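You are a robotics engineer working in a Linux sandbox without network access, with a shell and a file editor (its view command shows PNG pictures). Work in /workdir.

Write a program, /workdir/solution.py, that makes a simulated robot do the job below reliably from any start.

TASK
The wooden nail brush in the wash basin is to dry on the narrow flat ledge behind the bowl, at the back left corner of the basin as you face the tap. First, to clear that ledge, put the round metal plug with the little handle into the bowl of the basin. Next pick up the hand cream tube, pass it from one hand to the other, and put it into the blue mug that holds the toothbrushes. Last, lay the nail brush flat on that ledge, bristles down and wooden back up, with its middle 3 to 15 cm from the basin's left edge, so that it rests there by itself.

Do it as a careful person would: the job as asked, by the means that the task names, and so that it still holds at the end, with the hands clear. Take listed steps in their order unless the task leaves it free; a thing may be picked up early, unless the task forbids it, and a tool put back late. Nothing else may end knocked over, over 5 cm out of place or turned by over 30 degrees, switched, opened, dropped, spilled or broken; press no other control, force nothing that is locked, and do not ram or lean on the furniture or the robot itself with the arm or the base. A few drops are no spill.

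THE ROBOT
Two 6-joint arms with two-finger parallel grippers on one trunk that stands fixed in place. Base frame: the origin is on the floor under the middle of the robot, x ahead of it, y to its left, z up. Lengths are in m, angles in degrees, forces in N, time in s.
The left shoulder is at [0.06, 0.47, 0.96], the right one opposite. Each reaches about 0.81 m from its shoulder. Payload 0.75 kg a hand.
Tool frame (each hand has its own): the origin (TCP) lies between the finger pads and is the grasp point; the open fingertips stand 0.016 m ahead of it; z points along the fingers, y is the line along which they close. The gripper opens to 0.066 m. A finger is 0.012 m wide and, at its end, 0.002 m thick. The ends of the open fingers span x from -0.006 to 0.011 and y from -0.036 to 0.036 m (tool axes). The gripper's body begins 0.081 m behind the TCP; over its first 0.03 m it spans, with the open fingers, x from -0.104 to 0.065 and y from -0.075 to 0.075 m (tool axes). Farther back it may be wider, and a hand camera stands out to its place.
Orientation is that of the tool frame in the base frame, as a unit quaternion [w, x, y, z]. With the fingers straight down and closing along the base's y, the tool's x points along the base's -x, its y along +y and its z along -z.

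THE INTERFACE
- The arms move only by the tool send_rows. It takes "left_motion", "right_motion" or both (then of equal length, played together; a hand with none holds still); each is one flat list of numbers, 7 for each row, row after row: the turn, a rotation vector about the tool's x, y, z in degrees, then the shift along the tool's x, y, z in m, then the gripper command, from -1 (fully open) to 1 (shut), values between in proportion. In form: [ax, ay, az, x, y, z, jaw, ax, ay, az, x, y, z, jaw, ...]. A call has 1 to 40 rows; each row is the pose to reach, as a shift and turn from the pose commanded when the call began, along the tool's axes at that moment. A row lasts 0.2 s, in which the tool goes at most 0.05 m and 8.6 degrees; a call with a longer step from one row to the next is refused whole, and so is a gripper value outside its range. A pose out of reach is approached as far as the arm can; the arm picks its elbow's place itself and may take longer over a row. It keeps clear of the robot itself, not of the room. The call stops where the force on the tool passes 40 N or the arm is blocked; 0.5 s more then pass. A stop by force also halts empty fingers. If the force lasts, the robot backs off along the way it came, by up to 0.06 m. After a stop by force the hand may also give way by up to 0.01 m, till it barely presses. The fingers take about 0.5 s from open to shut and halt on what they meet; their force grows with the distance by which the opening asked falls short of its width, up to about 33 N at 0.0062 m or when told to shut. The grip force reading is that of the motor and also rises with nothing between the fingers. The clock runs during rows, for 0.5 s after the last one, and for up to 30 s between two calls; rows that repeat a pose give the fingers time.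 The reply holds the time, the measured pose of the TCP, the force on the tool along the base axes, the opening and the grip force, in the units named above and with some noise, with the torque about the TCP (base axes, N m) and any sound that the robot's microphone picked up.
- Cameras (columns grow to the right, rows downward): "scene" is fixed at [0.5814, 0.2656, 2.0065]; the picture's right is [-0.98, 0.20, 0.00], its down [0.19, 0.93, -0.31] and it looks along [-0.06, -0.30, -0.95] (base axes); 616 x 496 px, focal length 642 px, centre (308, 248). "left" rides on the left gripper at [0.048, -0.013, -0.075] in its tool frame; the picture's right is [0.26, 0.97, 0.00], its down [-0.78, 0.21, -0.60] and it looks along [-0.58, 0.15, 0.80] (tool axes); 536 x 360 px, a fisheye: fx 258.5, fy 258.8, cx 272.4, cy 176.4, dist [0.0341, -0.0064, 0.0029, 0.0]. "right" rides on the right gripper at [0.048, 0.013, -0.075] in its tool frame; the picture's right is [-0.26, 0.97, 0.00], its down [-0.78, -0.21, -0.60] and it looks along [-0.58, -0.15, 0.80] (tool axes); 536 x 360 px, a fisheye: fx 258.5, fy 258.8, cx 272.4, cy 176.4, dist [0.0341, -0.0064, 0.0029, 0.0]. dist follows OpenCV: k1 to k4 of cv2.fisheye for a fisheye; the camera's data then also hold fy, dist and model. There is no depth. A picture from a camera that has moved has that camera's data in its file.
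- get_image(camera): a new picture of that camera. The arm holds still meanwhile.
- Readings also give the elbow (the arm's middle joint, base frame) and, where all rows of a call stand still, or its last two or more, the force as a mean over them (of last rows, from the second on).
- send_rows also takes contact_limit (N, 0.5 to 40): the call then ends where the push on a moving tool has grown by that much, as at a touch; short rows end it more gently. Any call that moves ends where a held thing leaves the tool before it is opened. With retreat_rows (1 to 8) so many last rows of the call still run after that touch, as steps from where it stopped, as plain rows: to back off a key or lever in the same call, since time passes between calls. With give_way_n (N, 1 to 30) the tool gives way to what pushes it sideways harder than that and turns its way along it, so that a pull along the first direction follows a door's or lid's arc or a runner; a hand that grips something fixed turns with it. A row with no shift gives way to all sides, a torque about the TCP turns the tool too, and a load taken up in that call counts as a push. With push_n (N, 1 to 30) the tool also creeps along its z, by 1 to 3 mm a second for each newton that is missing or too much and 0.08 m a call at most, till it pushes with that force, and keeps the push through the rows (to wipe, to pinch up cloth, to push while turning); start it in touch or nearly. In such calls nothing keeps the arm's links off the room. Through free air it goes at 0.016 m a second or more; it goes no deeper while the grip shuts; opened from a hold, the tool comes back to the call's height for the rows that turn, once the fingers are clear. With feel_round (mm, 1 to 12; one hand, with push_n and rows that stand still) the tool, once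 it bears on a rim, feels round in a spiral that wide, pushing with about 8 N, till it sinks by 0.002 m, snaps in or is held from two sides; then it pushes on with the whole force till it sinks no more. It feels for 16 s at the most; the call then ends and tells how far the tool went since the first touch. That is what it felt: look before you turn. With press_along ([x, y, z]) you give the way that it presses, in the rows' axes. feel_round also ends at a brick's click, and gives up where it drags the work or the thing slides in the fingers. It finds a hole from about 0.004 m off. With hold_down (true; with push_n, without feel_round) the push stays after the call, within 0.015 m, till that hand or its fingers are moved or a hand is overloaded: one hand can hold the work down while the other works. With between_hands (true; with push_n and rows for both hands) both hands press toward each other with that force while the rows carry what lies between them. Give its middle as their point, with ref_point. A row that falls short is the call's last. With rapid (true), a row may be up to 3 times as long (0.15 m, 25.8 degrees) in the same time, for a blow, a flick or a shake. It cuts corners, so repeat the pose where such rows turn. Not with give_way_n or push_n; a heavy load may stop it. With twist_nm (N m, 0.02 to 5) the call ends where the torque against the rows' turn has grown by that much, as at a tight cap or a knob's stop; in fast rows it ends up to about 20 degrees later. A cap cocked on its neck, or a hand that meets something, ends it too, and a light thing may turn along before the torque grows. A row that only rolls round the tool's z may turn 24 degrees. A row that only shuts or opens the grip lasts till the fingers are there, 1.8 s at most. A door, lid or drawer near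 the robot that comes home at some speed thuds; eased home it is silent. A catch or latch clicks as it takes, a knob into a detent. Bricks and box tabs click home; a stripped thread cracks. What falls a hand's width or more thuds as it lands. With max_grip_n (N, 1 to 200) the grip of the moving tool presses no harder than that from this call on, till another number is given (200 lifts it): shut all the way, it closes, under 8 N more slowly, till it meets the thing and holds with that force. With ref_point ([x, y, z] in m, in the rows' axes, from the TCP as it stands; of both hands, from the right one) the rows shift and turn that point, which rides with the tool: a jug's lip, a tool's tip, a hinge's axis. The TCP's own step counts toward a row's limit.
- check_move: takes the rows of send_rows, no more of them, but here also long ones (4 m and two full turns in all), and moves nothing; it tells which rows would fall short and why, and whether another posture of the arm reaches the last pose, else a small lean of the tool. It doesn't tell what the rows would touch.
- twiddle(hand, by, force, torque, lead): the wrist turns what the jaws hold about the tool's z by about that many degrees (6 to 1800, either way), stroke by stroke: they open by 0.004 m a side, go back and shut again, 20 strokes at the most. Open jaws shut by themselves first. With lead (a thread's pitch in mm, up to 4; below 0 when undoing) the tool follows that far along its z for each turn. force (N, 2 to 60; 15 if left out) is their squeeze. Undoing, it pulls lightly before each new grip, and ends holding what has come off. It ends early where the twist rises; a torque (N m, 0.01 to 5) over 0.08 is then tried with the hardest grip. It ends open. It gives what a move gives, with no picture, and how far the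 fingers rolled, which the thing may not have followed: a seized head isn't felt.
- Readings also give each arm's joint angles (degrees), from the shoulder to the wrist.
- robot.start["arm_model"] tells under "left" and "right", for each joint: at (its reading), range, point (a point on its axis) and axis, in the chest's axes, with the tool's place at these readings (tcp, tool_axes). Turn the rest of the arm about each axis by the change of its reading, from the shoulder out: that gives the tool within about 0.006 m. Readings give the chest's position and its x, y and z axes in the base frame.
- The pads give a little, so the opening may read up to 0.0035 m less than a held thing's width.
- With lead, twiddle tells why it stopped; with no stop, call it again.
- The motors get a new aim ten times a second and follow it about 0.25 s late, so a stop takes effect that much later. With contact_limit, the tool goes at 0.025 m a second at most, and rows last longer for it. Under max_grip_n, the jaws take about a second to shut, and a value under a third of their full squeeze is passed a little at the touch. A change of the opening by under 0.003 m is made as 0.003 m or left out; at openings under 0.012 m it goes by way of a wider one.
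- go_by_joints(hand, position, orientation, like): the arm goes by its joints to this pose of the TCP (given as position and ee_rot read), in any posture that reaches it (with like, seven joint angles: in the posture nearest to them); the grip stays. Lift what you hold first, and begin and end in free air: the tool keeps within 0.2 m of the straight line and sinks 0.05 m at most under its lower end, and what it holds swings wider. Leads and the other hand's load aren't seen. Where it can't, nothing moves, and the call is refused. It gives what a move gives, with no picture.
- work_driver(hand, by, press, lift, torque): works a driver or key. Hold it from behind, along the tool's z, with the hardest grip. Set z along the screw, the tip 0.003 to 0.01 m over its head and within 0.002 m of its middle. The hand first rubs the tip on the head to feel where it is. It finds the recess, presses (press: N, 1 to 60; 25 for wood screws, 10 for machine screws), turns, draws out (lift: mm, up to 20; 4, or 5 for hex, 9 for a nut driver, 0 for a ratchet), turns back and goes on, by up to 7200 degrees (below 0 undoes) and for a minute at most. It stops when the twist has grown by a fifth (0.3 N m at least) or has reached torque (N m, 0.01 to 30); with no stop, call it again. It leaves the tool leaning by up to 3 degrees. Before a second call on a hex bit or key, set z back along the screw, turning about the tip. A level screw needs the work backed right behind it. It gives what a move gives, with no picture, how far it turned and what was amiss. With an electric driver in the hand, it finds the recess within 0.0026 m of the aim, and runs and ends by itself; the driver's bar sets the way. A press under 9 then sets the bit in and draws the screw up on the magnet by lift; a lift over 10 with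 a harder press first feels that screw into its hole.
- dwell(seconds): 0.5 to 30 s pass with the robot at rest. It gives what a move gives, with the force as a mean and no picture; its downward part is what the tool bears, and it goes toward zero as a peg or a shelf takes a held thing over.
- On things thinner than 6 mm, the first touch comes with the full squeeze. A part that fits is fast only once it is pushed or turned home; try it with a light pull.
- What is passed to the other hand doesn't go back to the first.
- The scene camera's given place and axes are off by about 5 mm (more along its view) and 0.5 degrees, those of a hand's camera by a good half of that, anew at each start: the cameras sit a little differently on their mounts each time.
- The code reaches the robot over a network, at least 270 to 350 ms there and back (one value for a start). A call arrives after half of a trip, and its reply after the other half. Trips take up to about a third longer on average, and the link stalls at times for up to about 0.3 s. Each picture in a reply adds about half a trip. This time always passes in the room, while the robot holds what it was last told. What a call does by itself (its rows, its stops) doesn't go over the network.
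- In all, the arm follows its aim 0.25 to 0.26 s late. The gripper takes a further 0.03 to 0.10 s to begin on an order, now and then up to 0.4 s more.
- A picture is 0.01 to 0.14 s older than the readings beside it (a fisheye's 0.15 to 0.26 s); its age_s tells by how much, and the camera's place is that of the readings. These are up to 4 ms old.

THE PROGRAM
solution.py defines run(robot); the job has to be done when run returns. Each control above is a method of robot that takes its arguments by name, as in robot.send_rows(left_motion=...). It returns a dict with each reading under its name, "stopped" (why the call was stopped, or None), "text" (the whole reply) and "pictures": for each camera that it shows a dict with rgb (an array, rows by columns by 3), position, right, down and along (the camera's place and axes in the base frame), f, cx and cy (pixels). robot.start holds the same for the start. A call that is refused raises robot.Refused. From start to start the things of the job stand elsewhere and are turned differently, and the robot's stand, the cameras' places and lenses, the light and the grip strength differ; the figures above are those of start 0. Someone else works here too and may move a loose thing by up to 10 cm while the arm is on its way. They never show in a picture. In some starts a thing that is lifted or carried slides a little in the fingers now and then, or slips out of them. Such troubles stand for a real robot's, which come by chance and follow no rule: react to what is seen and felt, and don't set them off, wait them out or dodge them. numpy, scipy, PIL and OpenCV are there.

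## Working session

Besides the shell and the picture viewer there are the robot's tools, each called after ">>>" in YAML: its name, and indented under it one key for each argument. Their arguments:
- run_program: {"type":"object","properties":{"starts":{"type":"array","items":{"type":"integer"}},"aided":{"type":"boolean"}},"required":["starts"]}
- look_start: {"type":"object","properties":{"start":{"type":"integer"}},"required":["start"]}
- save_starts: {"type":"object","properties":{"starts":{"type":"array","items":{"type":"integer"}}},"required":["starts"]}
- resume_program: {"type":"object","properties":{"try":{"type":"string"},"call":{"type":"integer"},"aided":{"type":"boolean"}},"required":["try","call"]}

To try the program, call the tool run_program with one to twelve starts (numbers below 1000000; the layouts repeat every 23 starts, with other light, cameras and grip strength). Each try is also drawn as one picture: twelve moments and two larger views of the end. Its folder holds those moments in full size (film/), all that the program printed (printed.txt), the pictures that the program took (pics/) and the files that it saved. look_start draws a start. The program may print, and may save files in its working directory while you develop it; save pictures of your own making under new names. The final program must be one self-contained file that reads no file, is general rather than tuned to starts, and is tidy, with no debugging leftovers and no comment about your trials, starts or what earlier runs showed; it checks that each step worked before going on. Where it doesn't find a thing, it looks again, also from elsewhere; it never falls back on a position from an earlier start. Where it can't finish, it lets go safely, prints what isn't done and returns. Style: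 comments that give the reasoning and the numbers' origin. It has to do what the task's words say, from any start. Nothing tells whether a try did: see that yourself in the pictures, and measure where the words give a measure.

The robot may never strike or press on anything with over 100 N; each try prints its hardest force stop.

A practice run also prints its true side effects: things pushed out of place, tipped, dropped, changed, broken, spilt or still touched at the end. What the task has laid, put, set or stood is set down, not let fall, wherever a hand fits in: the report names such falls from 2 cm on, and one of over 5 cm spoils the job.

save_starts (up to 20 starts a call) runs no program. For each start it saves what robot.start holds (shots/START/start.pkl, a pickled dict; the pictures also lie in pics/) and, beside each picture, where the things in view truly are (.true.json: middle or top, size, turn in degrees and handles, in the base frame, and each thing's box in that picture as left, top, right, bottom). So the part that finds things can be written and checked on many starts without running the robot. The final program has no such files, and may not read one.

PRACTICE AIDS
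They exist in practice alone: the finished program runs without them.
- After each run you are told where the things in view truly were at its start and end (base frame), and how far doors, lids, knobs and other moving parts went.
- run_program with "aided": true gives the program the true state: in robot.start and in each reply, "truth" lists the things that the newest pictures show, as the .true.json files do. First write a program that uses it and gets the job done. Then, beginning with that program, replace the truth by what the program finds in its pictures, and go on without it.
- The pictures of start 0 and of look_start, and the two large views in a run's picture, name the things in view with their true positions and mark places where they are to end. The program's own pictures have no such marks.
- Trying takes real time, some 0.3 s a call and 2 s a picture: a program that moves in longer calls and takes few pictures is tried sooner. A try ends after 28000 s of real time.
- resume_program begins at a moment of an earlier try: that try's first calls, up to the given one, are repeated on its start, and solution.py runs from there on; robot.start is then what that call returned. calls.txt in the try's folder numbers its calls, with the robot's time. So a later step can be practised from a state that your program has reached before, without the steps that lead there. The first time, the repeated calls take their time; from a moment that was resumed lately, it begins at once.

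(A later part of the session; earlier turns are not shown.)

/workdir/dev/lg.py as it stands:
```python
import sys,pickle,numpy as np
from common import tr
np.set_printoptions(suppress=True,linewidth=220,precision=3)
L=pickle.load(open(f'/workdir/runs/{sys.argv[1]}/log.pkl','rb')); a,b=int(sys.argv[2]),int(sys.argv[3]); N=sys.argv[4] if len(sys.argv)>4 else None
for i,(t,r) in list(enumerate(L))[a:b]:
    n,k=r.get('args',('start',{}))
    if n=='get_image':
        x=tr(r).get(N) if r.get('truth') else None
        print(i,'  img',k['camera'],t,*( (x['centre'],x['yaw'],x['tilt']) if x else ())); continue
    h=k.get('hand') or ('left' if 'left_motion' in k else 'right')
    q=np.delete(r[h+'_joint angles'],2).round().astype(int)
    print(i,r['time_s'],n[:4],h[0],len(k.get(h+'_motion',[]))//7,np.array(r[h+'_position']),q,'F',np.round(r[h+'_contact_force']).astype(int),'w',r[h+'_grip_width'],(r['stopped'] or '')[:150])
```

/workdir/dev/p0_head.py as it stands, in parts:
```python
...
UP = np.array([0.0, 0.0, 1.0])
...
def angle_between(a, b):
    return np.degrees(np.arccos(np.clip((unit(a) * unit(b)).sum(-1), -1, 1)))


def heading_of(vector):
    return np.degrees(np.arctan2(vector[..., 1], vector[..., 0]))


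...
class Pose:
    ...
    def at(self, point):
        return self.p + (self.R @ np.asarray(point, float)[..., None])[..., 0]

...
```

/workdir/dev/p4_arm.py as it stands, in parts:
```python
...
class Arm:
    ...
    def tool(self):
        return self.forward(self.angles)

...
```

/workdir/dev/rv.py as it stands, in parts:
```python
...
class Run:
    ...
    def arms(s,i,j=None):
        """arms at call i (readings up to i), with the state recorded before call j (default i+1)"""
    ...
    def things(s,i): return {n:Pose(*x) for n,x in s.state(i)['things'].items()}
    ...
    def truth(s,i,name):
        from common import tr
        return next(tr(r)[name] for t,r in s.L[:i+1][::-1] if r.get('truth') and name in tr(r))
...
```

>>> run_program:
  starts: [8,9,10,12]
  aided: true

```text
start 8: the program ran to its end; ended at 241 s after 91 calls; force stops 0; side effects: none; picture: runs/018_start8/film.png
truly, at the start (base frame, m): plug middle [0.658, 0.202, 0.824], turned -178.0 degrees; wash basin top [0.467, -0.057, 0.706], turned -90.0 degrees; cream tube middle [0.661, 0.134, 0.874], turned 153.0 degrees; toothbrush mug middle [0.686, -0.272, 0.865], turned -90.0 degrees; nail brush middle [0.46, 0.03, 0.723], turned -90.0 degrees; basin ledge top [0.682, 0.153, 0.812], turned -90.0 degrees; basin tap middle [0.663, -0.057, 0.925], turned to -0.0 degrees (shut 0.0, open 28.0); sea breeze hand soap pump middle [0.682, 0.031, 0.974], slid to -0.0 (shut 0.0, open 0.012)
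truly, at the end (base frame, m): plug middle [0.443, -0.07, 0.718], turned 110.0 degrees; wash basin top [0.467, -0.057, 0.706], turned -90.0 degrees; cream tube middle [0.684, -0.258, 0.878], turned -23.0 degrees; toothbrush mug middle [0.685, -0.275, 0.865], turned -88.0 degrees; nail brush middle [0.685, 0.152, 0.829], turned -29.0 degrees; basin ledge top [0.682, 0.153, 0.812], turned -90.0 degrees; hand towel loop middle [0.703, 0.326, 1.033], turned -90.0 degrees; toothbrush middle [0.677, -0.295, 0.904], turned -73.0 degrees; toothbrush middle [0.697, -0.294, 0.905], turned -88.0 degrees; basin tap middle [0.663, -0.057, 0.925], turned to -0.0 degrees (shut 0.0, open 28.0); hand towel middle [0.695, 0.327, 0.754], its own corners [[0.699, 0.326, 1.007], [0.739, 0.268, 0.745], [0.677, 0.355, 0.55], [0.739, 0.335, 0.66]], 10% lying open
truly, parts that move: basin tap turns from 0 (shut) to 28 (open) degrees: -0 at the start, -0 to -0 on the way, -0 at the end; sea breeze hand soap pump slides from 0 (shut) to 12 (open) mm: -0 at the start, -0 to -0 on the way, -0 at the end; pendant light switch turns from 0 (shut) to 7 (open) degrees: 7 at the start, 7 to 7 on the way, 7 at the end; extractor fan switch turns from 0 (shut) to 7 (open) degrees: -0 at the start, -0 to -0 on the way, -0 at the end; basin light switch turns from 0 (shut) to 7 (open) degrees: 7 at the start, 7 to 7 on the way, 7 at the end
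The job is done.

start 9: the program ran to its end; ended at 250 s after 94 calls; force stops 0; side effects: none; picture: runs/018_start9/film.png
truly, at the start (base frame, m): plug middle [0.696, 0.174, 0.824], turned 55.0 degrees; wash basin top [0.467, -0.057, 0.706], turned -90.0 degrees; cream tube middle [0.69, 0.102, 0.874], turned -100.0 degrees; toothbrush mug middle [0.686, -0.272, 0.865], turned -90.0 degrees; nail brush middle [0.46, 0.03, 0.723], turned -90.0 degrees; basin ledge top [0.682, 0.153, 0.812], turned -90.0 degrees; basin tap middle [0.663, -0.057, 0.925], turned to -0.0 degrees (shut 0.0, open 28.0); sea breeze hand soap pump middle [0.682, 0.031, 0.974], slid to -0.0 (shut 0.0, open 0.012)
truly, at the end (base frame, m): plug middle [0.418, -0.075, 0.718], turned -24.0 degrees; wash basin top [0.467, -0.057, 0.706], turned -90.0 degrees; cream tube middle [0.676, -0.247, 0.879], turned 158.0 degrees; toothbrush mug middle [0.685, -0.26, 0.865], turned -87.0 degrees; nail brush middle [0.675, 0.15, 0.829], turned -20.0 degrees; basin ledge top [0.682, 0.153, 0.812], turned -90.0 degrees; hand towel loop middle [0.703, 0.326, 1.033], turned -90.0 degrees; toothbrush middle [0.677, -0.275, 0.9], turned -158.0 degrees; toothbrush middle [0.687, -0.275, 0.9], turned -128.0 degrees; basin tap middle [0.663, -0.057, 0.925], turned to -0.0 degrees (shut 0.0, open 28.0); hand towel middle [0.695, 0.327, 0.754], its own corners [[0.699, 0.326, 1.007], [0.739, 0.268, 0.745], [0.677, 0.355, 0.55], [0.739, 0.335, 0.66]], 10% lying open
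truly, parts that move: basin tap turns from 0 (shut) to 28 (open) degrees: -0 at the start, -0 to -0 on the way, -0 at the end; sea breeze hand soap pump slides from 0 (shut) to 12 (open) mm: -0 at the start, -0 to -0 on the way, -0 at the end; extractor fan switch turns from 0 (shut) to 7 (open) degrees: -0 at the start, -0 to -0 on the way, -0 at the end
The job is done.

start 10: the program ran to its end; ended at 232 s after 89 calls; force stops 0; side effects: none; picture: runs/018_start10/film.png
truly, at the start (base frame, m): plug middle [0.669, 0.278, 0.824], turned 162.0 degrees; wash basin top [0.467, 0.043, 0.706], turned -90.0 degrees; cream tube middle [0.709, 0.208, 0.874], turned -141.0 degrees; toothbrush mug middle [0.686, -0.172, 0.865], turned -90.0 degrees; nail brush middle [0.46, 0.13, 0.723], turned -90.0 degrees; basin ledge top [0.682, 0.253, 0.812], turned -90.0 degrees; basin tap middle [0.663, 0.043, 0.925], turned to -0.0 degrees (shut 0.0, open 28.0)
truly, at the end (base frame, m): plug middle [0.409, 0.052, 0.718], turned 56.0 degrees; wash basin top [0.467, 0.043, 0.706], turned -90.0 degrees; cream tube middle [0.678, -0.158, 0.879], turned -12.0 degrees; toothbrush mug middle [0.685, -0.173, 0.865], turned -88.0 degrees; nail brush middle [0.673, 0.25, 0.829], turned -29.0 degrees; basin ledge top [0.682, 0.253, 0.812], turned -90.0 degrees; hand towel loop middle [0.703, 0.426, 1.033], turned -90.0 degrees; extractor fan switch middle [0.729, 0.503, 1.14], turned to -0.0 degrees (shut 0.0, open 7.0); toothbrush middle [0.679, -0.193, 0.905], turned -88.0 degrees; basin light switch middle [0.729, 0.574, 1.14], turned to 7.0 degrees (shut 0.0, open 7.0); toothbrush middle [0.695, -0.187, 0.9], turned -95.0 degrees; hand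 towel middle [0.695, 0.426, 0.754], its own corners [[0.699, 0.426, 1.007], [0.739, 0.368, 0.745], [0.677, 0.455, 0.55], [0.739, 0.435, 0.66]], 10% lying open; sea breeze hand soap pump middle [0.682, 0.131, 0.974], slid to -0.0 (shut 0.0, open 0.012)
truly, parts that move: basin tap turns from 0 (shut) to 28 (open) degrees: -0 at the start, -0 to -0 on the way, -0 at the end; sea breeze hand soap pump slides from 0 (shut) to 12 (open) mm: -0 at the start, -0 to -0 on the way, -0 at the end; extractor fan switch turns from 0 (shut) to 7 (open) degrees: -0 at the start, -0 to -0 on the way, -0 at the end; basin light switch turns from 0 (shut) to 7 (open) degrees: 7 at the start, 7 to 7 on the way, 7 at the end; pendant light switch turns from 0 (shut) to 7 (open) degrees: 7 at the start, 7 to 7 on the way, 7 at the end
The job is done.

start 12: the program ran to its end; ended at 283 s after 110 calls; force stops 0; side effects: none; picture: runs/018_start12/film.png
truly, at the start (base frame, m): plug middle [0.708, 0.175, 0.824], turned 108.0 degrees; wash basin top [0.467, -0.057, 0.706], turned -90.0 degrees; cream tube middle [0.638, 0.127, 0.874], turned 158.0 degrees; toothbrush mug middle [0.686, -0.272, 0.865], turned -90.0 degrees; nail brush middle [0.46, 0.03, 0.723], turned -90.0 degrees; basin ledge top [0.682, 0.153, 0.812], turned -90.0 degrees; sea breeze hand soap pump middle [0.682, 0.031, 0.974], slid to -0.0 (shut 0.0, open 0.012); hand towel loop middle [0.703, 0.326, 1.033], turned -90.0 degrees; basin tap middle [0.663, -0.057, 0.925], turned to -0.0 degrees (shut 0.0, open 28.0)
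truly, at the end (base frame, m): plug middle [0.516, 0.085, 0.718], turned 109.0 degrees; wash basin top [0.467, -0.057, 0.706], turned -90.0 degrees; cream tube middle [0.684, -0.259, 0.878], turned -29.0 degrees; toothbrush mug middle [0.685, -0.276, 0.865], turned -89.0 degrees; nail brush middle [0.666, 0.147, 0.829], turned -23.0 degrees; basin ledge top [0.682, 0.153, 0.812], turned -90.0 degrees; hand towel loop middle [0.703, 0.326, 1.033], turned -90.0 degrees; toothbrush middle [0.678, -0.296, 0.903], turned -70.0 degrees; extractor fan switch middle [0.729, 0.403, 1.14], turned to -0.0 degrees (shut 0.0, open 7.0); toothbrush middle [0.698, -0.295, 0.905], turned -85.0 degrees; basin tap middle [0.663, -0.057, 0.925], turned to -0.0 degrees (shut 0.0, open 28.0); hand towel middle [0.695, 0.327, 0.754], its own corners [[0.699, 0.326, 1.007], [0.739, 0.268, 0.745], [0.677, 0.355, 0.55], [0.739, 0.335, 0.66]], 10% lying open
truly, parts that move: sea breeze hand soap pump slides from 0 (shut) to 12 (open) mm: -0 at the start, -0 to -0 on the way, -0 at the end; basin tap turns from 0 (shut) to 28 (open) degrees: -0 at the start, -0 to -0 on the way, -0 at the end; extractor fan switch turns from 0 (shut) to 7 (open) degrees: -0 at the start, -0 to -0 on the way, -0 at the end; basin light switch turns from 0 (shut) to 7 (open) degrees: 7 at the start, 7 to 7 on the way, 7 at the end; pendant light switch turns from 0 (shut) to 7 (open) degrees: 7 at the start, 7 to 7 on the way, 7 at the end
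Trouble in moving the plug: the tube had to be put aside first.
The job is done.
```

```bash
cd /workdir/dev; export OMP_NUM_THREADS=1 OPENBLAS_NUM_THREADS=1; python an.py 018
```

```text
018_start10 14:grasp plug err(4,-3,2) 15:l+p14 18:plug SLID(-4,6,11) carry 24:plug LOST at(405,42,719) tilt4 move_plug/carry/set_down/move 24-25:plug MOVED(6,0,-1) tilt0 let_go/grip 25-26:plug MOVED(-2,10,0) tilt0 set_down/move 36:l+t31 38:tube SLID(-2,2,16) pass_tube 50:r+t11 63:tube LOST at(681,-159,890) tilt2 move_tube/stow_tube/move 63-64:tube MOVED(-3,1,-11) tilt1 let_go/grip 77:grasp brush err(3,3,3) 78:l+b35 81:brush SLID(-3,-1,-6) carry 85:brush LOST at(673,250,829) tilt1 move_brush/carry/set_down/move
018_start12 11:grasp plug err(-5,2,1) 12:l+t29 18:tube LOST at(415,-101,769) tilt0 _plug/carry/fetch/make_way/set_down/move 32:l+p16 35:plug SLID(2,-5,-1) carry 36:held plug err(6,4,-3) 38:plug LOST at(517,84,722) tilt3 move_plug/carry/set_down/move 38-39:plug MOVED(-1,1,-4) tilt0 let_go/grip 50:grasp tube err(8,5,1) 51:l+t29 67:r+t11 72:tube SLID(-4,-0,4) stow_tube 74:tube SLID(-4,-1,3) stow_tube 82:tube LOST at(686,-261,889) tilt2 move_tube/stow_tube/move 81-82:mug MOVED(-1,-4,0) tilt0 stow_tube/move 82-83:tube MOVED(-2,2,-11) tilt0 let_go/grip 98:grasp brush err(5,3,1) 99:l+b35 102:brush SLID(1,-1,-7) carry 106:brush LOST at(667,149,831) tilt4 move_brush/carry/set_down/move
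018_start8 12:grasp plug err(-2,5,0) 13:l+p16 16:plug SLID(8,-1,1) carry 17:plug SLID(1,-9,2) carry 22:plug LOST at(443,-71,718) tilt0 move_plug/carry/set_down/move 37:l+t29 39:tube SLID(11,4,3) pass_tube 40:tube SLID(-1,-16,5) pass_tube 51:r+t10 56:tube SLID(-8,-3,8) stow_tube 57:tube SLID(-8,-3,6) stow_tube 58:tube SLID(-12,-1,11) stow_tube 64:tube LOST at(685,-260,891) tilt3 move_tube/stow_tube/move 64-65:tube MOVED(-1,2,-13) tilt0 let_go/grip 78:grasp brush err(-4,-3,-1) 79:l+b35 82:brush SLID(4,8,0) carry 86:brush LOST at(685,152,829) tilt0 move_brush/carry/set_down/move
018_start9 13:grasp plug err(2,-4,2) 14:l+p15 21:plug LOST at(427,-78,718) tilt0 move_plug/carry/set_down/move 21-22:plug MOVED(-7,0,0) tilt0 let_go/grip 22-23:plug MOVED(-2,3,0) tilt0 set_down/move 33:l+t30 49:r+t13 54:tube SLID(-2,0,6) stow_tube 56:tube SLID(-4,-5,3) stow_tube 62:held tube err(-6,-5,1) 64:held tube err(-6,-4,-0) 65:tube SLID(-3,-0,-8) stow_tube 64-65:mug MOVED(-7,14,7) tilt15 stow_tube/move 65-66:mug MOVED(6,-2,-7) tilt1 stow_tube/move 67:tube LOST at(676,-252,891) tilt6 move_tube/stow_tube/move 67-68:tube MOVED(0,5,-12) tilt2 let_go/grip 82:l+b35 89:brush LOST at(675,150,830) tilt3 move_brush/carry/set_down/move
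```

View /workdir/runs/018_start12/film.png

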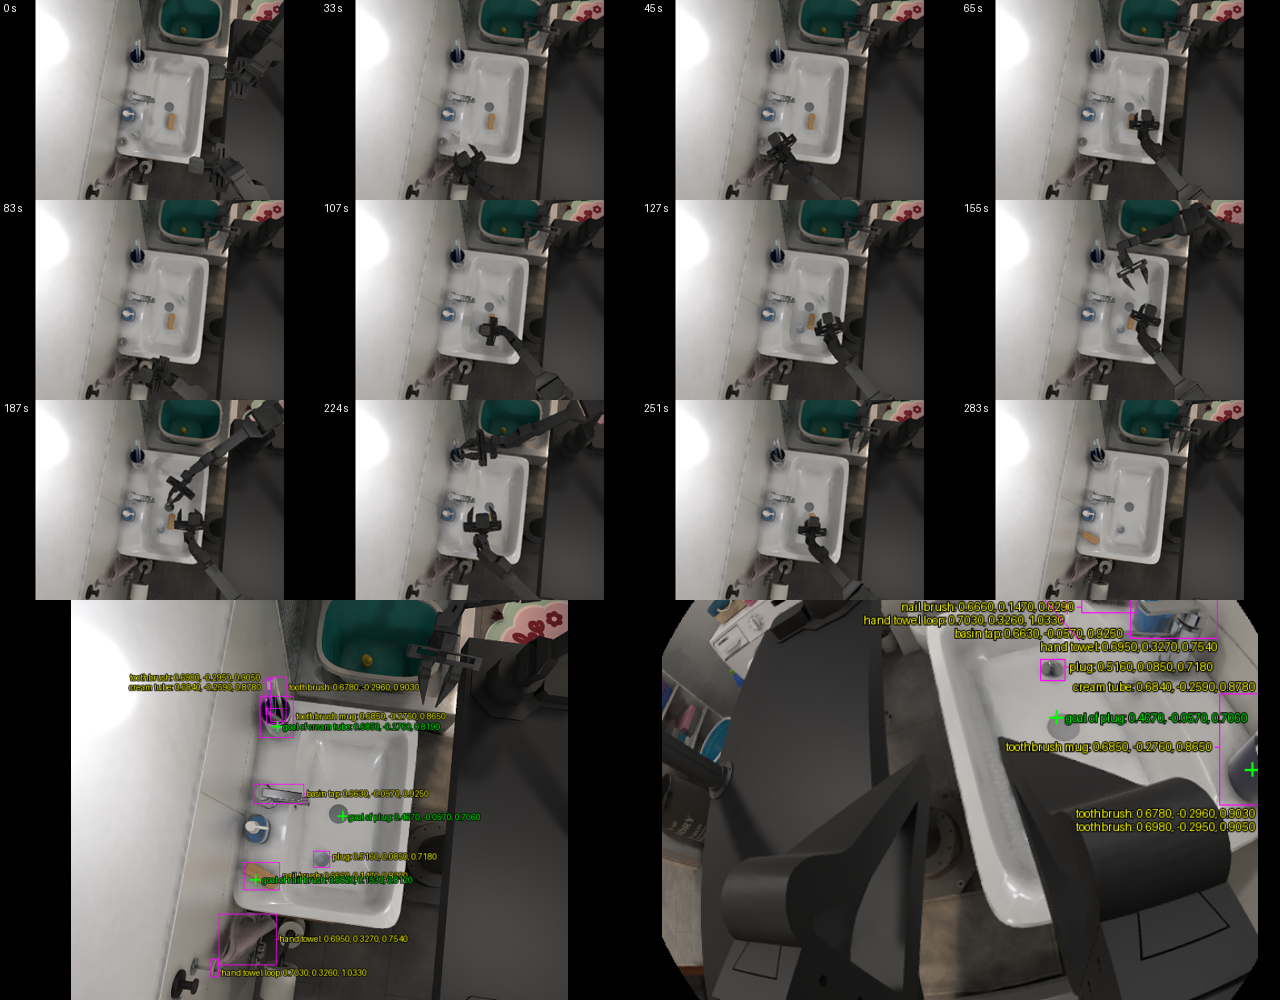

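```bash
cd /workdir/dev; export OMP_NUM_THREADS=1 OPENBLAS_NUM_THREADS=1; python lg.py 018_start9 52 70 'cream tube'; python lg.py 018_start9 52 70 'toothbrush mug' | cut -c1-200 | tail -12; cat rv.py
```

```text
52 137.2 send r 4 [ 0.414 -0.065  0.933] [29 38 84 75 74 62] F [11  6  0] w 0.0132 
53   img right move_tube/pass_tube/check_hanging [0.419, -0.068, 0.906] -67.0 3
54 143.3 send r 21 [ 0.481 -0.054  0.929] [40 25 99 87 15 82] F [ 2  0 -7] w 0.0132 
55 144.9 go_b r 0 [ 0.53  -0.102  0.939] [ 44  25  97  92 -17  94] F [ 4  3 -9] w 0.0132 
56 149.8 send r 20 [ 0.58  -0.216  0.971] [ 44  34  82 102 -63 108] F [-14 -11   1] w 0.0132 
57   img right move_tube/stow_tube/aim_at_mug/check_hanging [0.584, -0.217, 0.932] 156.0 2
58 159.5 send l 40 [ 0.456 -0.014  0.922] [ 48  41  59  12  54 -15] F [-16  15  -1] w 0.0658 
59 163.8 send l 17 [ 0.534 -0.011  1.04 ] [ 35  42  49  51  52 -67] F [-20  14  -4] w 0.0658 
60   img left move_tube/stow_tube/aim_at_mug/check_hanging/inspect_tube/see_held_tube [0.586, -0.216, 0.932] 156.0 2
61 169.1 send r 15 [ 0.671 -0.261  1.051] [ 33  36  62 111 -55  87] F [-19 -11  -2] w 0.0132 
62   img right move_tube/stow_tube/aim_at_mug/check_hanging [0.678, -0.259, 1.014] 158.0 3
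63 171.8 send r 3 [ 0.674 -0.258  1.035] [ 33  40  59 109 -58  90] F [-18 -13  -1] w 0.0132 
64   img right move_tube/stow_tube/aim_at_mug/check_hanging [0.682, -0.256, 0.999] 155.0 3
65 177.2 send r 17 [ 0.681 -0.257  0.964] [ 33  45  65  98 -55 106] F [ 4  0 16] w 0.013 
66 179.0 send r 5 [ 0.674 -0.254  0.929] [ 34  47  66 100 -54 106] F [16  8 15] w 0.013 
67 180.4 send r 3 [ 0.672 -0.254  0.929] [ 34  46  67 101 -54 106] F [14  7  0] w 0.013 
68 183.1 send r 4 [ 0.671 -0.253  0.93 ] [ 34  46  67 101 -54 107] F [-2 -1  0] w 0.0288 
69 186.6 send r 13 [ 0.594 -0.218  0.968] [ 42  35  79 105 -61 108] F [16 13 -6] w 0.0288 
58 159.5 send l 40 [ 0.456 -0.014  0.922] [ 48  41  59  12  54 -15] F [-16  15  -1] w 0.0658 
59 163.8 send l 17 [ 0.534 -0.011  1.04 ] [ 35  42  49  51  52 -67] F [-20  14  -4] w 0.0658 
60   img left move_tube/stow_tube/aim_at_mug/check_hanging/inspect_tube/see_held_tube [0.686, -0.272, 0.865] -90.0 0
61 169.1 send r 15 [ 0.671 -0.261  1.051] [ 33  36  62 111 -55  87] F [-19 -11  -2] w 0.0132 
62   img right move_tube/stow_tube/aim_at_mug/check_hanging [0.686, -0.272, 0.865] -90.0 0
63 171.8 send r 3 [ 0.674 -0.258  1.035] [ 33  40  59 109 -58  90] F [-18 -13  -1] w 0.0132 
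64   img right move_tube/stow_tube/aim_at_mug/check_hanging [0.686, -0.272, 0.865] -90.0 0
65 177.2 send r 17 [ 0.681 -0.257  0.964] [ 33  45  65  98 -55 106] F [ 4  0 16] w 0.013 
66 179.0 send r 5 [ 0.674 -0.254  0.929] [ 34  47  66 100 -54 106] F [16  8 15] w 0.013 
67 180.4 send r 3 [ 0.672 -0.254  0.929] [ 34  46  67 101 -54 106] F [14  7  0] w 0.013 
68 183.1 send r 4 [ 0.671 -0.253  0.93 ] [ 34  46  67 101 -54 107] F [-2 -1  0] w 0.0288 
69 186.6 send r 13 [ 0.594 -0.218  0.968] [ 42  35  79 105 -61 108] F [16 13 -6] w 0.0288 
"""replay helper: views with the program's own camera corrections and state AFTER each picture"""
import time,glob,pickle,sys,os
from common import grid as sheet
for f in sorted(glob.glob('/workdir/dev/p[0-5]_*.py')): exec(compile(open(f).read(),f,'exec'))
np.set_printoptions(linewidth=220,suppress=True,precision=3)
class Run:
    def __init__(s,run):
        s.name=run; s.L=pickle.load(open(f'/workdir/runs/{run}/log.pkl','rb'))
    def state(s,i):
        return s.L[min(i,len(s.L)-1)][1]['state']
    def arms(s,i,j=None):
        """arms at call i (readings up to i), with the state recorded before call j (default i+1)"""
        st=s.state(i+1 if j is None else j)
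        class R: start=next(r for t,r in s.L[:i+1][::-1] if 'left_position' in r)
        A={h:Arm(R,h) for h in('left','right')}
        for h,a in A.items():
            x=st['arms'][h]; a.misreading=x['mis']; a.load=x['load']; a.hold=x['hold'] and Pose(*x['hold']); a.mount=x['mount']
        A['left'].other,A['right'].other=A['right'],A['left']
        return A
    def things(s,i): return {n:Pose(*x) for n,x in s.state(i)['things'].items()}
    def room(s,i):
        r=Room(Pose(*s.state(i)['basin'])); r.things=s.things(i); return r
    def view(s,i,cam=None):
        pics=s.L[i][1]['pictures']; cam=cam or list(pics)[0]; v=View(pics[cam]); v.cam=cam; v.tag=s.L[i][0].split('_run_code/')[-1]; v.i=i
        if cam=='scene': v.camera+=s.state(i+1)['scene']; return v
        a=s.arms(i)[cam]; ar=a.forward(a.reading); v.camera+=ar.R@a.mount; v.hide_fingers(ar,a.opening); v.camera=a.tool@ar.inverse()@v.camera; v.arm=a
        return v
    def job(s,i):
        j=Job.__new__(Job); A=s.arms(i); j.left,j.right=A['left'],A['right']; j.room=s.room(i+1); j.passed=False; j.laid=set(); j.decoys=[]; return j
    def truth(s,i,name):
        from common import tr
        return next(tr(r)[name] for t,r in s.L[:i+1][::-1] if r.get('truth') and name in tr(r))
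    def pics(s,tag='',cam=None): return [i for i,(t,r) in enumerate(s.L) if i and r['pictures'] and tag in t and (cam is None or cam in r['pictures'])]
def dr(img,v,P,col,s=1):
    uv=(v.project(np.array(P,float))+0.5)*s-0.5
    for a,b in zip(uv[:-1],uv[1:]):
        if np.linalg.norm(a-b)<100*s and np.abs(a).max()<1e4: cv2.line(img,tuple((a*16).astype(int)),tuple((b*16).astype(int)),col,1,cv2.LINE_AA,4)
WIRE={'plug':[ring(.0045,.0235,.0235,.0235,24),ring(.0235,.008,.008,.008,12)],
 'tube':[ring(0,.0145,.0145,.0145,16),ring(.021,.0155,.0155,.0155,16),ring(.043,.017,.0145,.0145,16),np.array([[-.022,0,.123],[0,0,.123],[.022,0,.123]])],
 'brush':[ring(.03,.0475,.018,.011,32),ring(.016,.0475,.018,.011,32)],'mug':[ring(.104,.038,.038,.038,28),ring(0,.038,.038,.038,28)],'soap':[ring(.05,.021,.03,.02,20)]}
def canvas(v,s=1): return cv2.resize((255*(v.rgb/255.)**0.8).astype(np.uint8),None,fx=s,fy=s,interpolation=cv2.INTER_CUBIC)
def wire(im,v,name,pose,col,s=1):
    for w in WIRE[name]: dr(im,v,pose(w),col,s)
def crop(im,v,point,half,s,size,text=''):
    c=(v.project(np.array(point,float)[None])[0]+.5)*s; h=half/v.pixel_size(point)*s
    M=np.array([[size/2/h,0,size/2-c[0]*size/2/h],[0,size/2/h,size/2-c[1]*size/2/h]]); o=cv2.warpAffine(im,M,(size,size),flags=cv2.INTER_CUBIC if h<size/2 else cv2.INTER_LINEAR)
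    cv2.putText(o,text,(2,11),0,0.4,(255,255,0)); return o
def annotated(R,i,s=1,j=None):
    v=R.view(i); im=canvas(v,s)
    if j is None:
        j=i+1
        while j<len(R.L)-1 and R.L[j][1]['pictures']: j+=1
    for n,t in R.things(j).items(): wire(im,v,n,t,(0,255,0),s)
    for a in R.arms(i,j).values():
        if a.load: wire(im,v,a.load,a.tool@a.hold,(255,0,255),s)
    cv2.putText(im,f'{R.name}:{i} {v.tag[-45:]}',(3,12),0,0.42,(255,255,0)); return v,im
if __name__=='__main__':
    # rv.py out cols scale run:i,j,k ...
    ims=[]
    for a in sys.argv[4:]:
        run,idx=a.split(':'); R=Run(run)
        for i in idx.split(','):
            im=annotated(R,int(i),2)[1]; f=float(sys.argv[3])/2; ims.append(cv2.resize(im,(int(536*2*f),int(360*2*f)),interpolation=cv2.INTER_AREA))
    sheet(ims,int(sys.argv[2]),sys.argv[1])
```

```bash
cd /workdir/dev; export OMP_NUM_THREADS=1 OPENBLAS_NUM_THREADS=1; python rv.py /tmp/a.png 2 1.3 018_start9:53,57,60,62,64,70; cat > /tmp/t.py <<'EOF'
import sys; sys.path.insert(0,'/workdir/dev')
from rv import *
R=Run('018_start9')
for i in (53,57,60,62,63,64,65,66,67):
    A=R.arms(i); a=A['right']; t=a.tool@a.hold; T=R.truth(i,'cream tube'); M=R.truth(i,'toothbrush mug')
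    print(i,'est foot',t.p,'tilt',round(angle_between(t.z,UP),1),t.z,'mid',t.at(.0625*UP),'true',T['centre'],T['tilt'],'mug est',R.things(i+1)['mug'].p,M['centre'],M['tilt'],a.misreading)
print(R.truth(64,'cream tube'))
for t in R.L[64][1]['truth']:
    if 'toothbrush' in t['name']: print(t)
EOF
python /tmp/t.py
```

```text
53 est foot [ 0.418 -0.063  0.846] tilt 4.7 [ 0.054 -0.062  0.997] mid [ 0.421 -0.067  0.908] true [0.419, -0.068, 0.906] 3 mug est [ 0.686 -0.274  0.812] [0.686, -0.272, 0.865] 0 [-0.824  0.406 -0.641  2.126  0.943 -0.356]
57 est foot [ 0.58  -0.219  0.87 ] tilt 0.2 [ 0.004 -0.001  1.   ] mid [ 0.58  -0.219  0.932] true [0.584, -0.217, 0.932] 2 mug est [ 0.686 -0.274  0.812] [0.686, -0.272, 0.865] 0 [-0.782  0.39  -0.616  2.012  0.906 -0.401]
60 est foot [ 0.579 -0.224  0.87 ] tilt 4.0 [0.037 0.06  0.998] mid [ 0.581 -0.221  0.933] true [0.586, -0.216, 0.932] 2 mug est [ 0.68  -0.273  0.812] [0.686, -0.272, 0.865] 0 [-0.782  0.39  -0.616  2.012  0.906 -0.401]
62 est foot [ 0.672 -0.264  0.952] tilt 0.7 [0.011 0.005 1.   ] mid [ 0.672 -0.264  1.015] true [0.678, -0.259, 1.014] 3 mug est [ 0.682 -0.269  0.812] [0.686, -0.272, 0.865] 0 [-0.778  0.406 -0.642  1.984  0.944 -0.378]
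63 est foot [ 0.676 -0.26   0.936] tilt 0.3 [-0.002 -0.005  1.   ] mid [ 0.676 -0.26   0.999] true [0.681, -0.256, 0.999] 3 mug est [ 0.682 -0.269  0.812] [0.686, -0.272, 0.865] 0 [-0.778  0.406 -0.642  1.984  0.944 -0.378]
64 est foot [ 0.676 -0.26   0.936] tilt 0.3 [-0.002 -0.004  1.   ] mid [ 0.676 -0.26   0.999] true [0.682, -0.256, 0.999] 3 mug est [ 0.68  -0.266  0.812] [0.686, -0.272, 0.865] 0 [-0.762  0.406 -0.643  1.937  0.945 -0.38 ]
65 est foot [ 0.686 -0.262  0.864] tilt 3.1 [-0.054  0.01   0.999] mid [ 0.683 -0.262  0.926] true [0.683, -0.252, 0.928] 15 mug est [ 0.68  -0.266  0.812] [0.679, -0.258, 0.872] 15 [-0.762  0.406 -0.643  1.937  0.945 -0.38 ]
66 est foot [ 0.673 -0.259  0.829] tilt 1.1 [0.011 0.016 1.   ] mid [ 0.674 -0.258  0.891] true [0.677, -0.252, 0.891] 6 mug est [ 0.68  -0.266  0.812] [0.685, -0.26, 0.865] 1 [-0.762  0.406 -0.643  1.937  0.945 -0.38 ]
67 est foot [ 0.67  -0.257  0.83 ] tilt 1.1 [ 0.017 -0.01   1.   ] mid [ 0.671 -0.257  0.892] true [0.676, -0.252, 0.891] 6 mug est [ 0.68  -0.266  0.812] [0.684, -0.26, 0.866] 2 [-0.762  0.406 -0.643  1.937  0.945 -0.38 ]
{'name': 'cream tube', 'centre': [0.682, -0.256, 0.999], 'size': [0.044, 0.032, 0.125], 'yaw': 155.0, 'tilt': 3, 'foot_top_z': [0.936, 1.063]}
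{'name': 'toothbrush mug', 'centre': [0.686, -0.272, 0.865], 'size': [0.078, 0.076, 0.105], 'yaw': -90.0, 'tilt': 0, 'foot_top_z': [0.812, 0.917]}
{'name': 'toothbrush', 'centre': [0.692, -0.286, 0.9], 'size': [0.18, 0.012, 0.016], 'yaw': -90.0, 'tilt': 63, 'foot_top_z': [0.816, 0.984]}
{'name': 'toothbrush', 'centre': [0.68, -0.286, 0.899], 'size': [0.18, 0.012, 0.016], 'yaw': -90.0, 'tilt': 63, 'foot_top_z': [0.816, 0.983]}
```

View /tmp/a.png

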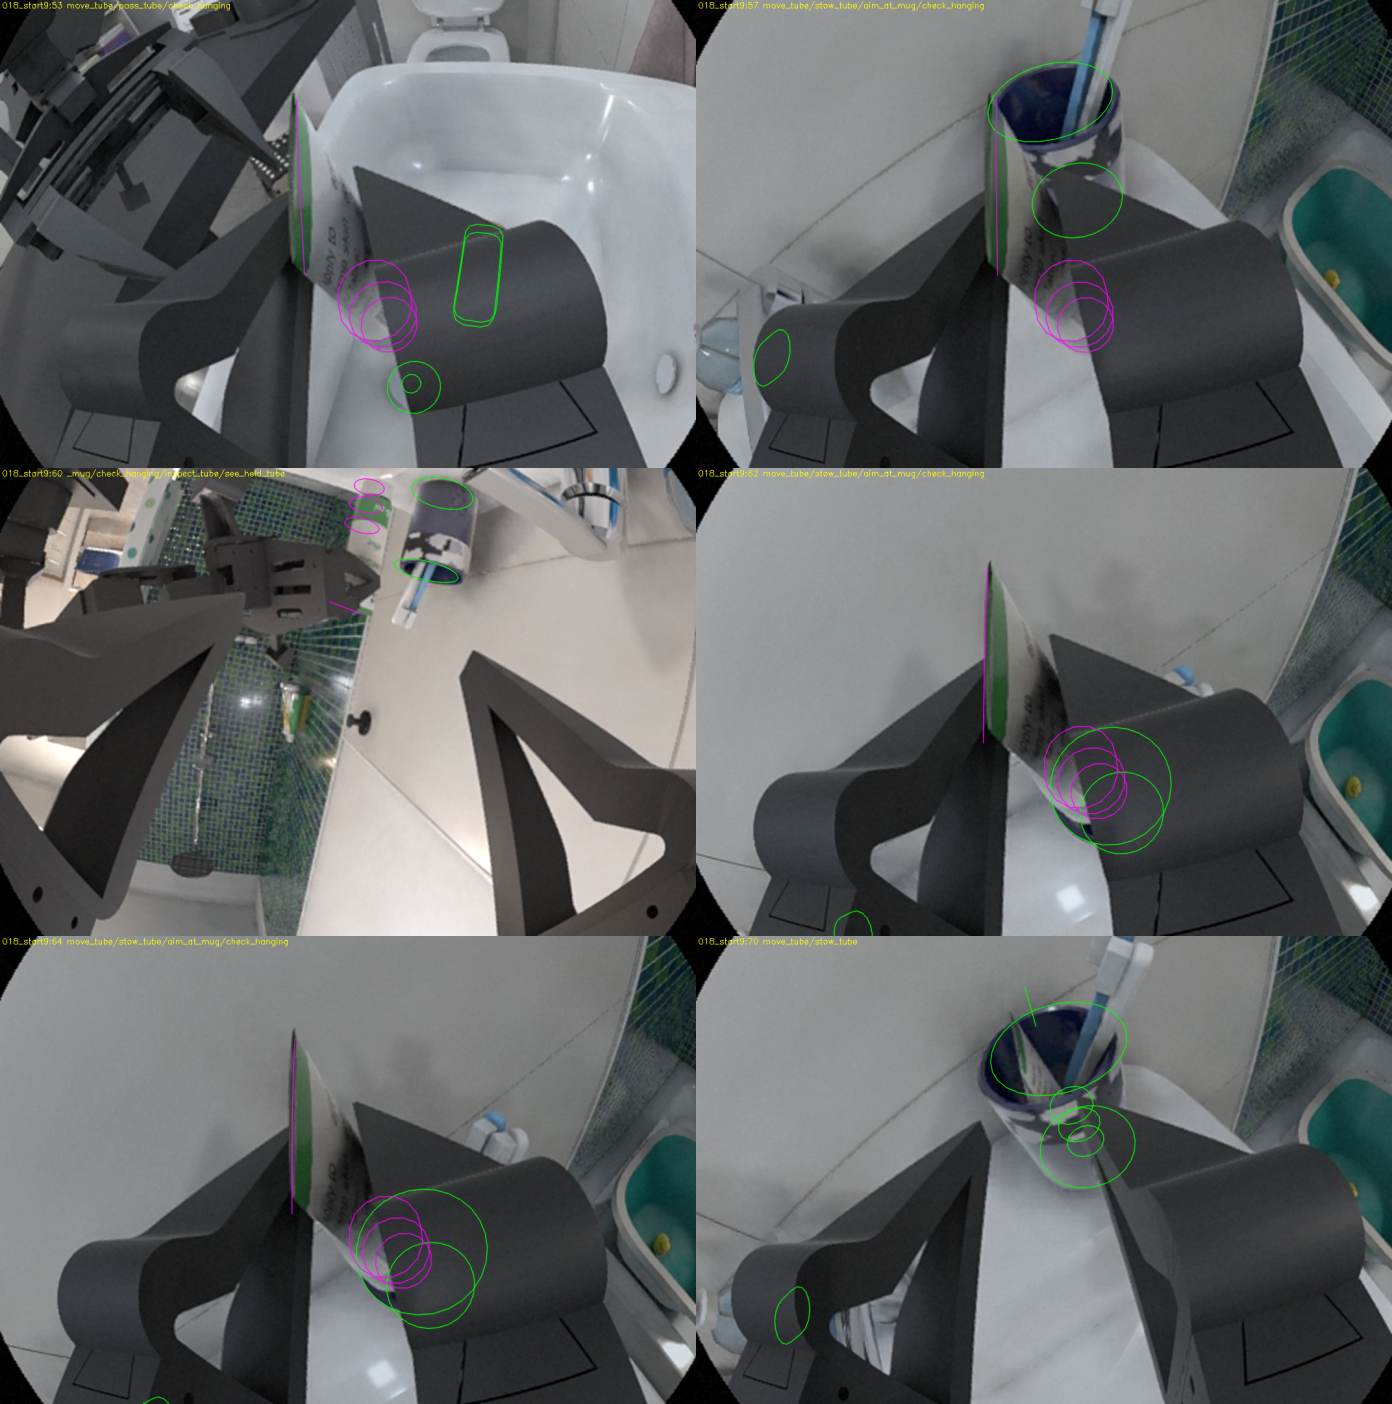

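```bash
cd /workdir/dev; export OMP_NUM_THREADS=1 OPENBLAS_NUM_THREADS=1; cat > t42.py <<'EOF'
from rv import *
f3=lambda v:'(%s)'%','.join('%3.0f'%x for x in np.array(v)*1000)
for p in sys.argv[1:]:
  for d in sorted(glob.glob(f'/workdir/runs/{p}*')):
    R=Run(os.path.basename(d))
    pics=[i for i,(t,r) in enumerate(R.L) if i and r['pictures'] and 'aim_at_mug' in t and 'right' in r['pictures']]
    if not pics: continue
    i=pics[-1]; 
    try:
        a=R.arms(i)['right']; t=a.tool@a.hold; T=R.truth(i,'cream tube'); M=R.truth(i,'toothbrush mug')
    except Exception as e: continue
    m=np.array(M['centre']); em=R.things(i+1)['mug'].p
    s=f"{R.name:12} rel true{f3((np.array(T['centre'])-m)[:2])} est{f3((t.at(.0625*UP)-em)[:2])} mugerr{f3((em-m)[:2])} w{a.opening*1000:.0f} hd{heading_of(a.tool.z):.0f} p{angle_between(a.tool.z,-UP):.0f} |"
    j=i+1
    while 'let_go' not in R.L[j][0] and j<len(R.L)-1:
        T=R.truth(j,'cream tube'); M=R.truth(j,'toothbrush mug')
        s+=f" {f3(np.array(T['centre'])-m)}t{T['tilt']} m{f3((np.array(M['centre'])-m)[:2])}t{M['tilt']} Fz{R.L[j][1]['right_contact_force'][2]:.0f};"; j+=1
    tb=[x['yaw'] for x in R.L[min(j+2,len(R.L)-1)][1].get('truth') or [] if x['name']=='toothbrush']
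    print(s,tb)
EOF
python t42.py 013 014 015 016 017 018
```

```text
013_start0   rel true(-11, 14) est( -5, 11) mugerr(  2,  1) w12 hd-28 p76 | (-13, 17, 34)t3 m( -4,  2)t4 Fz4; [-78.0, -92.0]
013_start11  rel true( -8, 15) est( -8, 12) mugerr( -1,  2) w11 hd7 p80 | ( -9, 13, 29)t1 m( -1, -1)t0 Fz5; ( -6, 13, 28)t1 m(  0, -1)t0 Fz6; [-76.0, -92.0]
013_start14  rel true(-10, 12) est( -6, 10) mugerr(  0,  1) w11 hd-31 p72 | (-11, 15, 31)t1 m( -1,  1)t2 Fz5; [-99.0, -101.0]
013_start17  rel true( -9, 16) est( -7, 11) mugerr( -2,  4) w10 hd-31 p78 | (-12, 18, 28)t11 m( -7, 14)t0 Fz4; [-89.0, -95.0]
014_start10  rel true( -6, 14) est( -8, 10) mugerr(  1,  0) w9 hd-17 p75 | ( -3, 12, 22)t2 m( -2, -4)t0 Fz4; [-89.0, -104.0]
014_start12  rel true( -7, 11) est( -6,  9) mugerr( -3,  1) w10 hd-29 p71 | ( -7, 11, 27)t1 m( -2, -4)t0 Fz5; [-74.0, -96.0]
014_start2   rel true( -1, 12) est( -4, 11) mugerr(  0,  0) w11 hd-34 p72 | ( -3, 11, 24)t3 m( -1, -2)t0 Fz4; [-69.0, -81.0]
014_start3   rel true( -3,  9) est( -6,  8) mugerr(  3, -1) w9 hd-20 p85 | ( -3, 13, 20)t4 m(  0,  0)t0 Fz5; [-83.0, -96.0]
014_start4   rel true( -4, 15) est( -5, 11) mugerr(  2,  2) w12 hd-34 p73 | ( -6, 14, 27)t1 m( -1, -1)t0 Fz4; [-80.0, -98.0]
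014_start5   rel true( -4, 14) est( -7, 10) mugerr(  6,  4) w13 hd-30 p69 | ( -2,  9, 29)t2 m( -2, -4)t0 Fz4; [-85.0, -103.0]
014_start8   rel true( -3, 10) est( -6,  7) mugerr(  1,  4) w10 hd-31 p72 | ( -1, 14, 24)t3 m(  0,  0)t0 Fz5; [-80.0, -91.0]
014_start9   rel true( -2, 12) est( -7,  6) mugerr(  0,  4) w12 hd-29 p73 | ( -1, 17, 28)t1 m(  0,  0)t0 Fz2; [-86.0, -98.0]
015_start13  rel true( -4, 14) est( -6,  9) mugerr( -3,  2) w11 hd-29 p77 | ( -3, 14, 28)t3 m( -1, -2)t0 Fz3; [-87.0, -102.0]
015_start15  rel true( -4,  6) est( -6,  5) mugerr(  4, -1) w12 hd-31 p69 | ( -4, 13, 24)t1 m( -1, -4)t0 Fz4; [-73.0, -88.0]
015_start16  rel true( -4, 12) est( -6, 11) mugerr(  0,  0) w11 hd-31 p76 | ( -3,  7, 24)t3 m( -2, -4)t0 Fz4; [-79.0, -101.0]
015_start18  rel true( -4, 11) est( -6,  8) mugerr(  1,  3) w11 hd-31 p79 | ( -4, 13, 27)t2 m( -2, -5)t0 Fz5; [-81.0, -100.0]
015_start19  rel true( -3,  9) est( -6,  7) mugerr( -0,  3) w10 hd-25 p72 | ( -3, 14, 24)t2 m( -1, -3)t0 Fz5; ( -3,  9, 19)t2 m( -1, -3)t0 Fz4; [-96.0, -107.0]
015_start20  rel true( -6, 12) est( -4,  9) mugerr(  4,  7) w11 hd-14 p72 | ( -7, 13, 28)t1 m( -2, -3)t0 Fz5; [-82.0, -102.0]
015_start21  rel true( -5, 12) est( -5, 10) mugerr(  2,  3) w11 hd-25 p71 | ( -6, 13, 25)t0 m( -1, -3)t0 Fz4; [-91.0, -105.0]
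015_start22  rel true( -3, 10) est( -5, 10) mugerr(  3, -1) w12 hd-36 p78 | ( -2, 11, 30)t7 m(  0,  0)t0 Fz5; [-76.0, -88.0]
015_start3   rel true(  0, 15) est( -6, 10) mugerr(  2,  1) w12 hd-23 p71 | ( -1, 15, 24)t2 m(  0, -1)t0 Fz4; [-78.0, -91.0]
015_start6   rel true( -5, 10) est( -6,  8) mugerr( -2,  0) w9 hd-20 p80 | ( -6, 13, 19)t1 m( -2, -3)t0 Fz6; [-81.0, -98.0]
016_start1   rel true( -5, 14) est( -5, 11) mugerr(  3,  3) w10 hd-15 p74 | ( -5, 16, 25)t1 m( -1, -1)t0 Fz5; [-86.0, -100.0]
016_start15  rel true( -7, 11) est( -8, 10) mugerr(  4,  1) w11 hd-33 p70 | ( -4,  7, 19)t1 m( -2, -4)t0 Fz4; [-59.0, -75.0]
016_start2   rel true(  1, 10) est( -8,  7) mugerr(  6,  2) w4 hd-28 p71 | (  5, 16, 57)t4 m(  0,  0)t0 Fz18; ( -4, 14, 15)t7 m(  0,  0)t0 Fz15; ( -4, 12, 15)t7 m(  0,  0)t0 Fz-2; [-78.0, -93.0]
017_start3   rel true(  5, 17) est( -8,  9) mugerr(  8,  4) w10 hd-19 p72 | (  9, 15, 56)t9 m(  0,  2)t0 Fz18; (  2, 14, 19)t12 m( -1,  3)t1 Fz16; [-19.0, -119.0]
018_start10  rel true( -5, 10) est( -7,  8) mugerr( -1, -1) w11 hd-16 p76 | ( -5, 13, 25)t2 m( -1, -1)t0 Fz5; [-88.0, -95.0]
018_start12  rel true( -1, 11) est( -6,  8) mugerr(  4,  3) w11 hd-32 p69 | (  0, 11, 24)t2 m( -1, -4)t0 Fz3; [-70.0, -85.0]
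018_start8   rel true( -2, 10) est( -6,  8) mugerr(  2,  4) w10 hd-28 p72 | ( -1, 12, 26)t3 m( -1, -3)t0 Fz5; [-73.0, -88.0]
018_start9   rel true( -4, 16) est( -5,  6) mugerr( -6,  6) w13 hd-25 p67 | ( -3, 20, 63)t15 m( -7, 14)t15 Fz16; ( -9, 20, 26)t6 m( -1, 12)t1 Fz15; (-10, 20, 26)t6 m( -2, 12)t2 Fz0; [-158.0, -128.0]
```

```bash
cd /workdir/dev; export OMP_NUM_THREADS=1 OPENBLAS_NUM_THREADS=1; cat > t43.py <<'EOF'
from rv import *
f3=lambda v:'(%s)'%','.join('%3.0f'%x for x in np.array(v)*1000)
rows=[]
for p in sys.argv[1:]:
  for d in sorted(glob.glob(f'/workdir/runs/{p}*')):
    R=Run(os.path.basename(d))
    pics=[i for i,(t,r) in enumerate(R.L) if i and r['pictures'] and 'aim_at_mug' in t and 'right' in r['pictures']]
    if len(pics)<2: continue
    m=np.array(R.truth(pics[0],'toothbrush mug')['centre']); s=f'{R.name:12} before{f3((R.things(pics[0])["mug"].p-m)[:2])}'; E=[(R.things(pics[0])["mug"].p-m)[:2]]
    for i in pics:
        j=i+1
        while R.L[j][1]['pictures'] or 'inspect' in R.L[j][0]: j+=1
        em=R.things(j)['mug'].p; s+=f' {f3((em-m)[:2])}'; E.append((em-m)[:2])
    a=R.arms(i,j)['right']; t=a.tool@a.hold; T=R.truth(i,'cream tube'); et=(t.at(.0625*UP)-T['centre'])[:2]
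    print(s,' tube err',f3(et),'rel first',f3(et-E[1]),'rel last',f3(et-E[-1]))
    rows.append([et-E[0],et-E[1],et-E[2],et-E[-1],et-(E[1]+E[-1])/2,et-(E[0]+E[1]+E[-1])/3,et-(E[0]+E[1])/2,et])
rows=np.array(rows)*1000; print(rows.mean(0).T); print(rows.std(0).T)
EOF
python t43.py 013 014 015 016 017 018
```

```text
013_start0   before(  6, -3) (  1,  2) (  3,  1) (  2,  1)  tube err (  8, -2) rel first (  7, -4) rel last (  6, -3)
013_start11  before(  6,  4) (  6,  0) ( -2,  3) ( -1,  2)  tube err ( -1, -1) rel first ( -7, -1) rel last (  0, -3)
013_start14  before(  3, -4) ( -6, -0) (  0,  2) (  0,  1)  tube err (  4, -0) rel first ( 10,  0) rel last (  4, -2)
013_start17  before(  4, -3) ( -1,  4) ( -2,  5) ( -2,  4)  tube err ( -0, -1) rel first (  1, -5) rel last (  2, -5)
014_start10  before( -3,  2) (  0, -6) ( -1,  1) (  1,  0)  tube err ( -1, -3) rel first ( -2,  3) rel last ( -2, -4)
014_start12  before( -6,  0) ( -4, -1) (  0,  2) ( -1,  2) ( -3,  1)  tube err ( -1, -1) rel first (  3,  1) rel last (  1, -2)
014_start2   before(  3, -7) (  3, -5) (  2,  3) (  0,  0)  tube err ( -3, -0) rel first ( -6,  5) rel last ( -3, -1)
014_start3   before(  8, -3) ( 14, -6) (  1, -1) (  3, -1)  tube err ( -0, -2) rel first (-14,  4) rel last ( -3, -1)
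014_start4   before(  3, -2) (  7, -0) (  4,  4) (  2,  2)  tube err (  2, -2) rel first ( -5, -2) rel last ( -1, -4)
014_start5   before( -7, -5) (  1, -4) (  4,  3) (  6,  4)  tube err (  3, -1) rel first (  1,  3) rel last ( -3, -4)
014_start8   before(  7,  1) ( -5,  6) (  1,  4) (  1,  4)  tube err ( -1,  1) rel first (  3, -5) rel last ( -3, -3)
014_start9   before( -1, -2) ( -1, -2) ( -0,  3) (  0,  4)  tube err ( -5, -2) rel first ( -4, -0) rel last ( -5, -6)
015_start13  before( -0, -2) ( -6,  1) ( -2,  3) ( -3,  2)  tube err ( -5, -3) rel first (  2, -4) rel last ( -2, -5)
015_start15  before( -8,  0) (  4,-13) ( -1, -0) (  3, -3) (  4, -1)  tube err (  2, -1) rel first ( -2, 11) rel last ( -2, -1)
015_start16  before( -1,  2) (  4, -5) (  1,  1) (  0,  0)  tube err ( -2, -1) rel first ( -6,  4) rel last ( -2, -1)
015_start18  before(  2,  2) ( -2,  3) (  1,  4) (  1,  3)  tube err ( -2,  0) rel first (  0, -3) rel last ( -2, -3)
015_start19  before(  4, -3) ( -1,  6) ( -0,  3) ( -0,  3)  tube err ( -4,  0) rel first ( -3, -6) rel last ( -3, -2)
015_start20  before(  4,  5) ( -3,  7) (  4,  9) (  4,  7)  tube err (  5,  4) rel first (  8, -3) rel last (  2, -3)
015_start21  before( 14, -4) (  6,  3) (  4,  5) (  2,  3)  tube err (  2,  1) rel first ( -4, -2) rel last (  0, -2)
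015_start22  before(  7, -2) (  8, -6) (  4, -0) (  3, -1)  tube err (  1, -1) rel first ( -7,  5) rel last ( -2, -0)
015_start3   before(  8, -3) (  5, -3) (  2,  4) (  2,  1)  tube err ( -4, -3) rel first ( -8, -1) rel last ( -6, -5)
015_start6   before( -9, -6) (  2, -3) ( -1,  1) ( -2,  0)  tube err ( -3, -2) rel first ( -5,  1) rel last ( -1, -2)
016_start1   before(  8, -0) (  2,  0) (  5,  6) (  3,  3)  tube err (  3, -0) rel first (  2, -1) rel last (  0, -3)
016_start15  before( -8,  1) (  7, -5) (  3,  1) (  4,  1)  tube err (  2, -1) rel first ( -5,  5) rel last ( -1, -1)
016_start2   before(  0, -6) (  6, -3) (  5,  5) (  2,  6) (  6,  2) (  6,  2)  tube err ( -3, -1) rel first ( -8,  2) rel last ( -9, -3)
017_start3   before(  9, -3) (  7, -3) (  6,  5) (  8,  4)  tube err ( -5, -4) rel first (-12, -2) rel last (-13, -8)
018_start10  before( -2,  0) ( -2, -5) ( -1, -1) ( -1, -1)  tube err ( -2, -3) rel first ( -0,  2) rel last ( -2, -2)
018_start12  before( -8,  2) (  3, -4) (  3,  3) (  4,  3)  tube err ( -1,  0) rel first ( -4,  4) rel last ( -5, -3)
018_start8   before( 10,  2) ( -2,  4) (  3,  4) (  2,  4)  tube err ( -2,  2) rel first ( -0, -2) rel last ( -4, -2)
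018_start9   before(  0, -2) ( -6, -1) ( -4,  3) ( -6,  6)  tube err ( -6, -4) rel first ( -0, -4) rel last ( -1,-10)
[[-2.39  -2.216 -1.94  -1.936 -2.076 -2.18  -2.303 -0.596]
 [ 0.226  0.202 -3.833 -3.072 -1.435 -0.881  0.214 -1.039]]
[[6.649 5.378 3.227 3.51  4.098 4.089 4.91  3.277]
 [2.927 3.779 2.075 2.115 2.553 1.98  2.316 1.772]]
```

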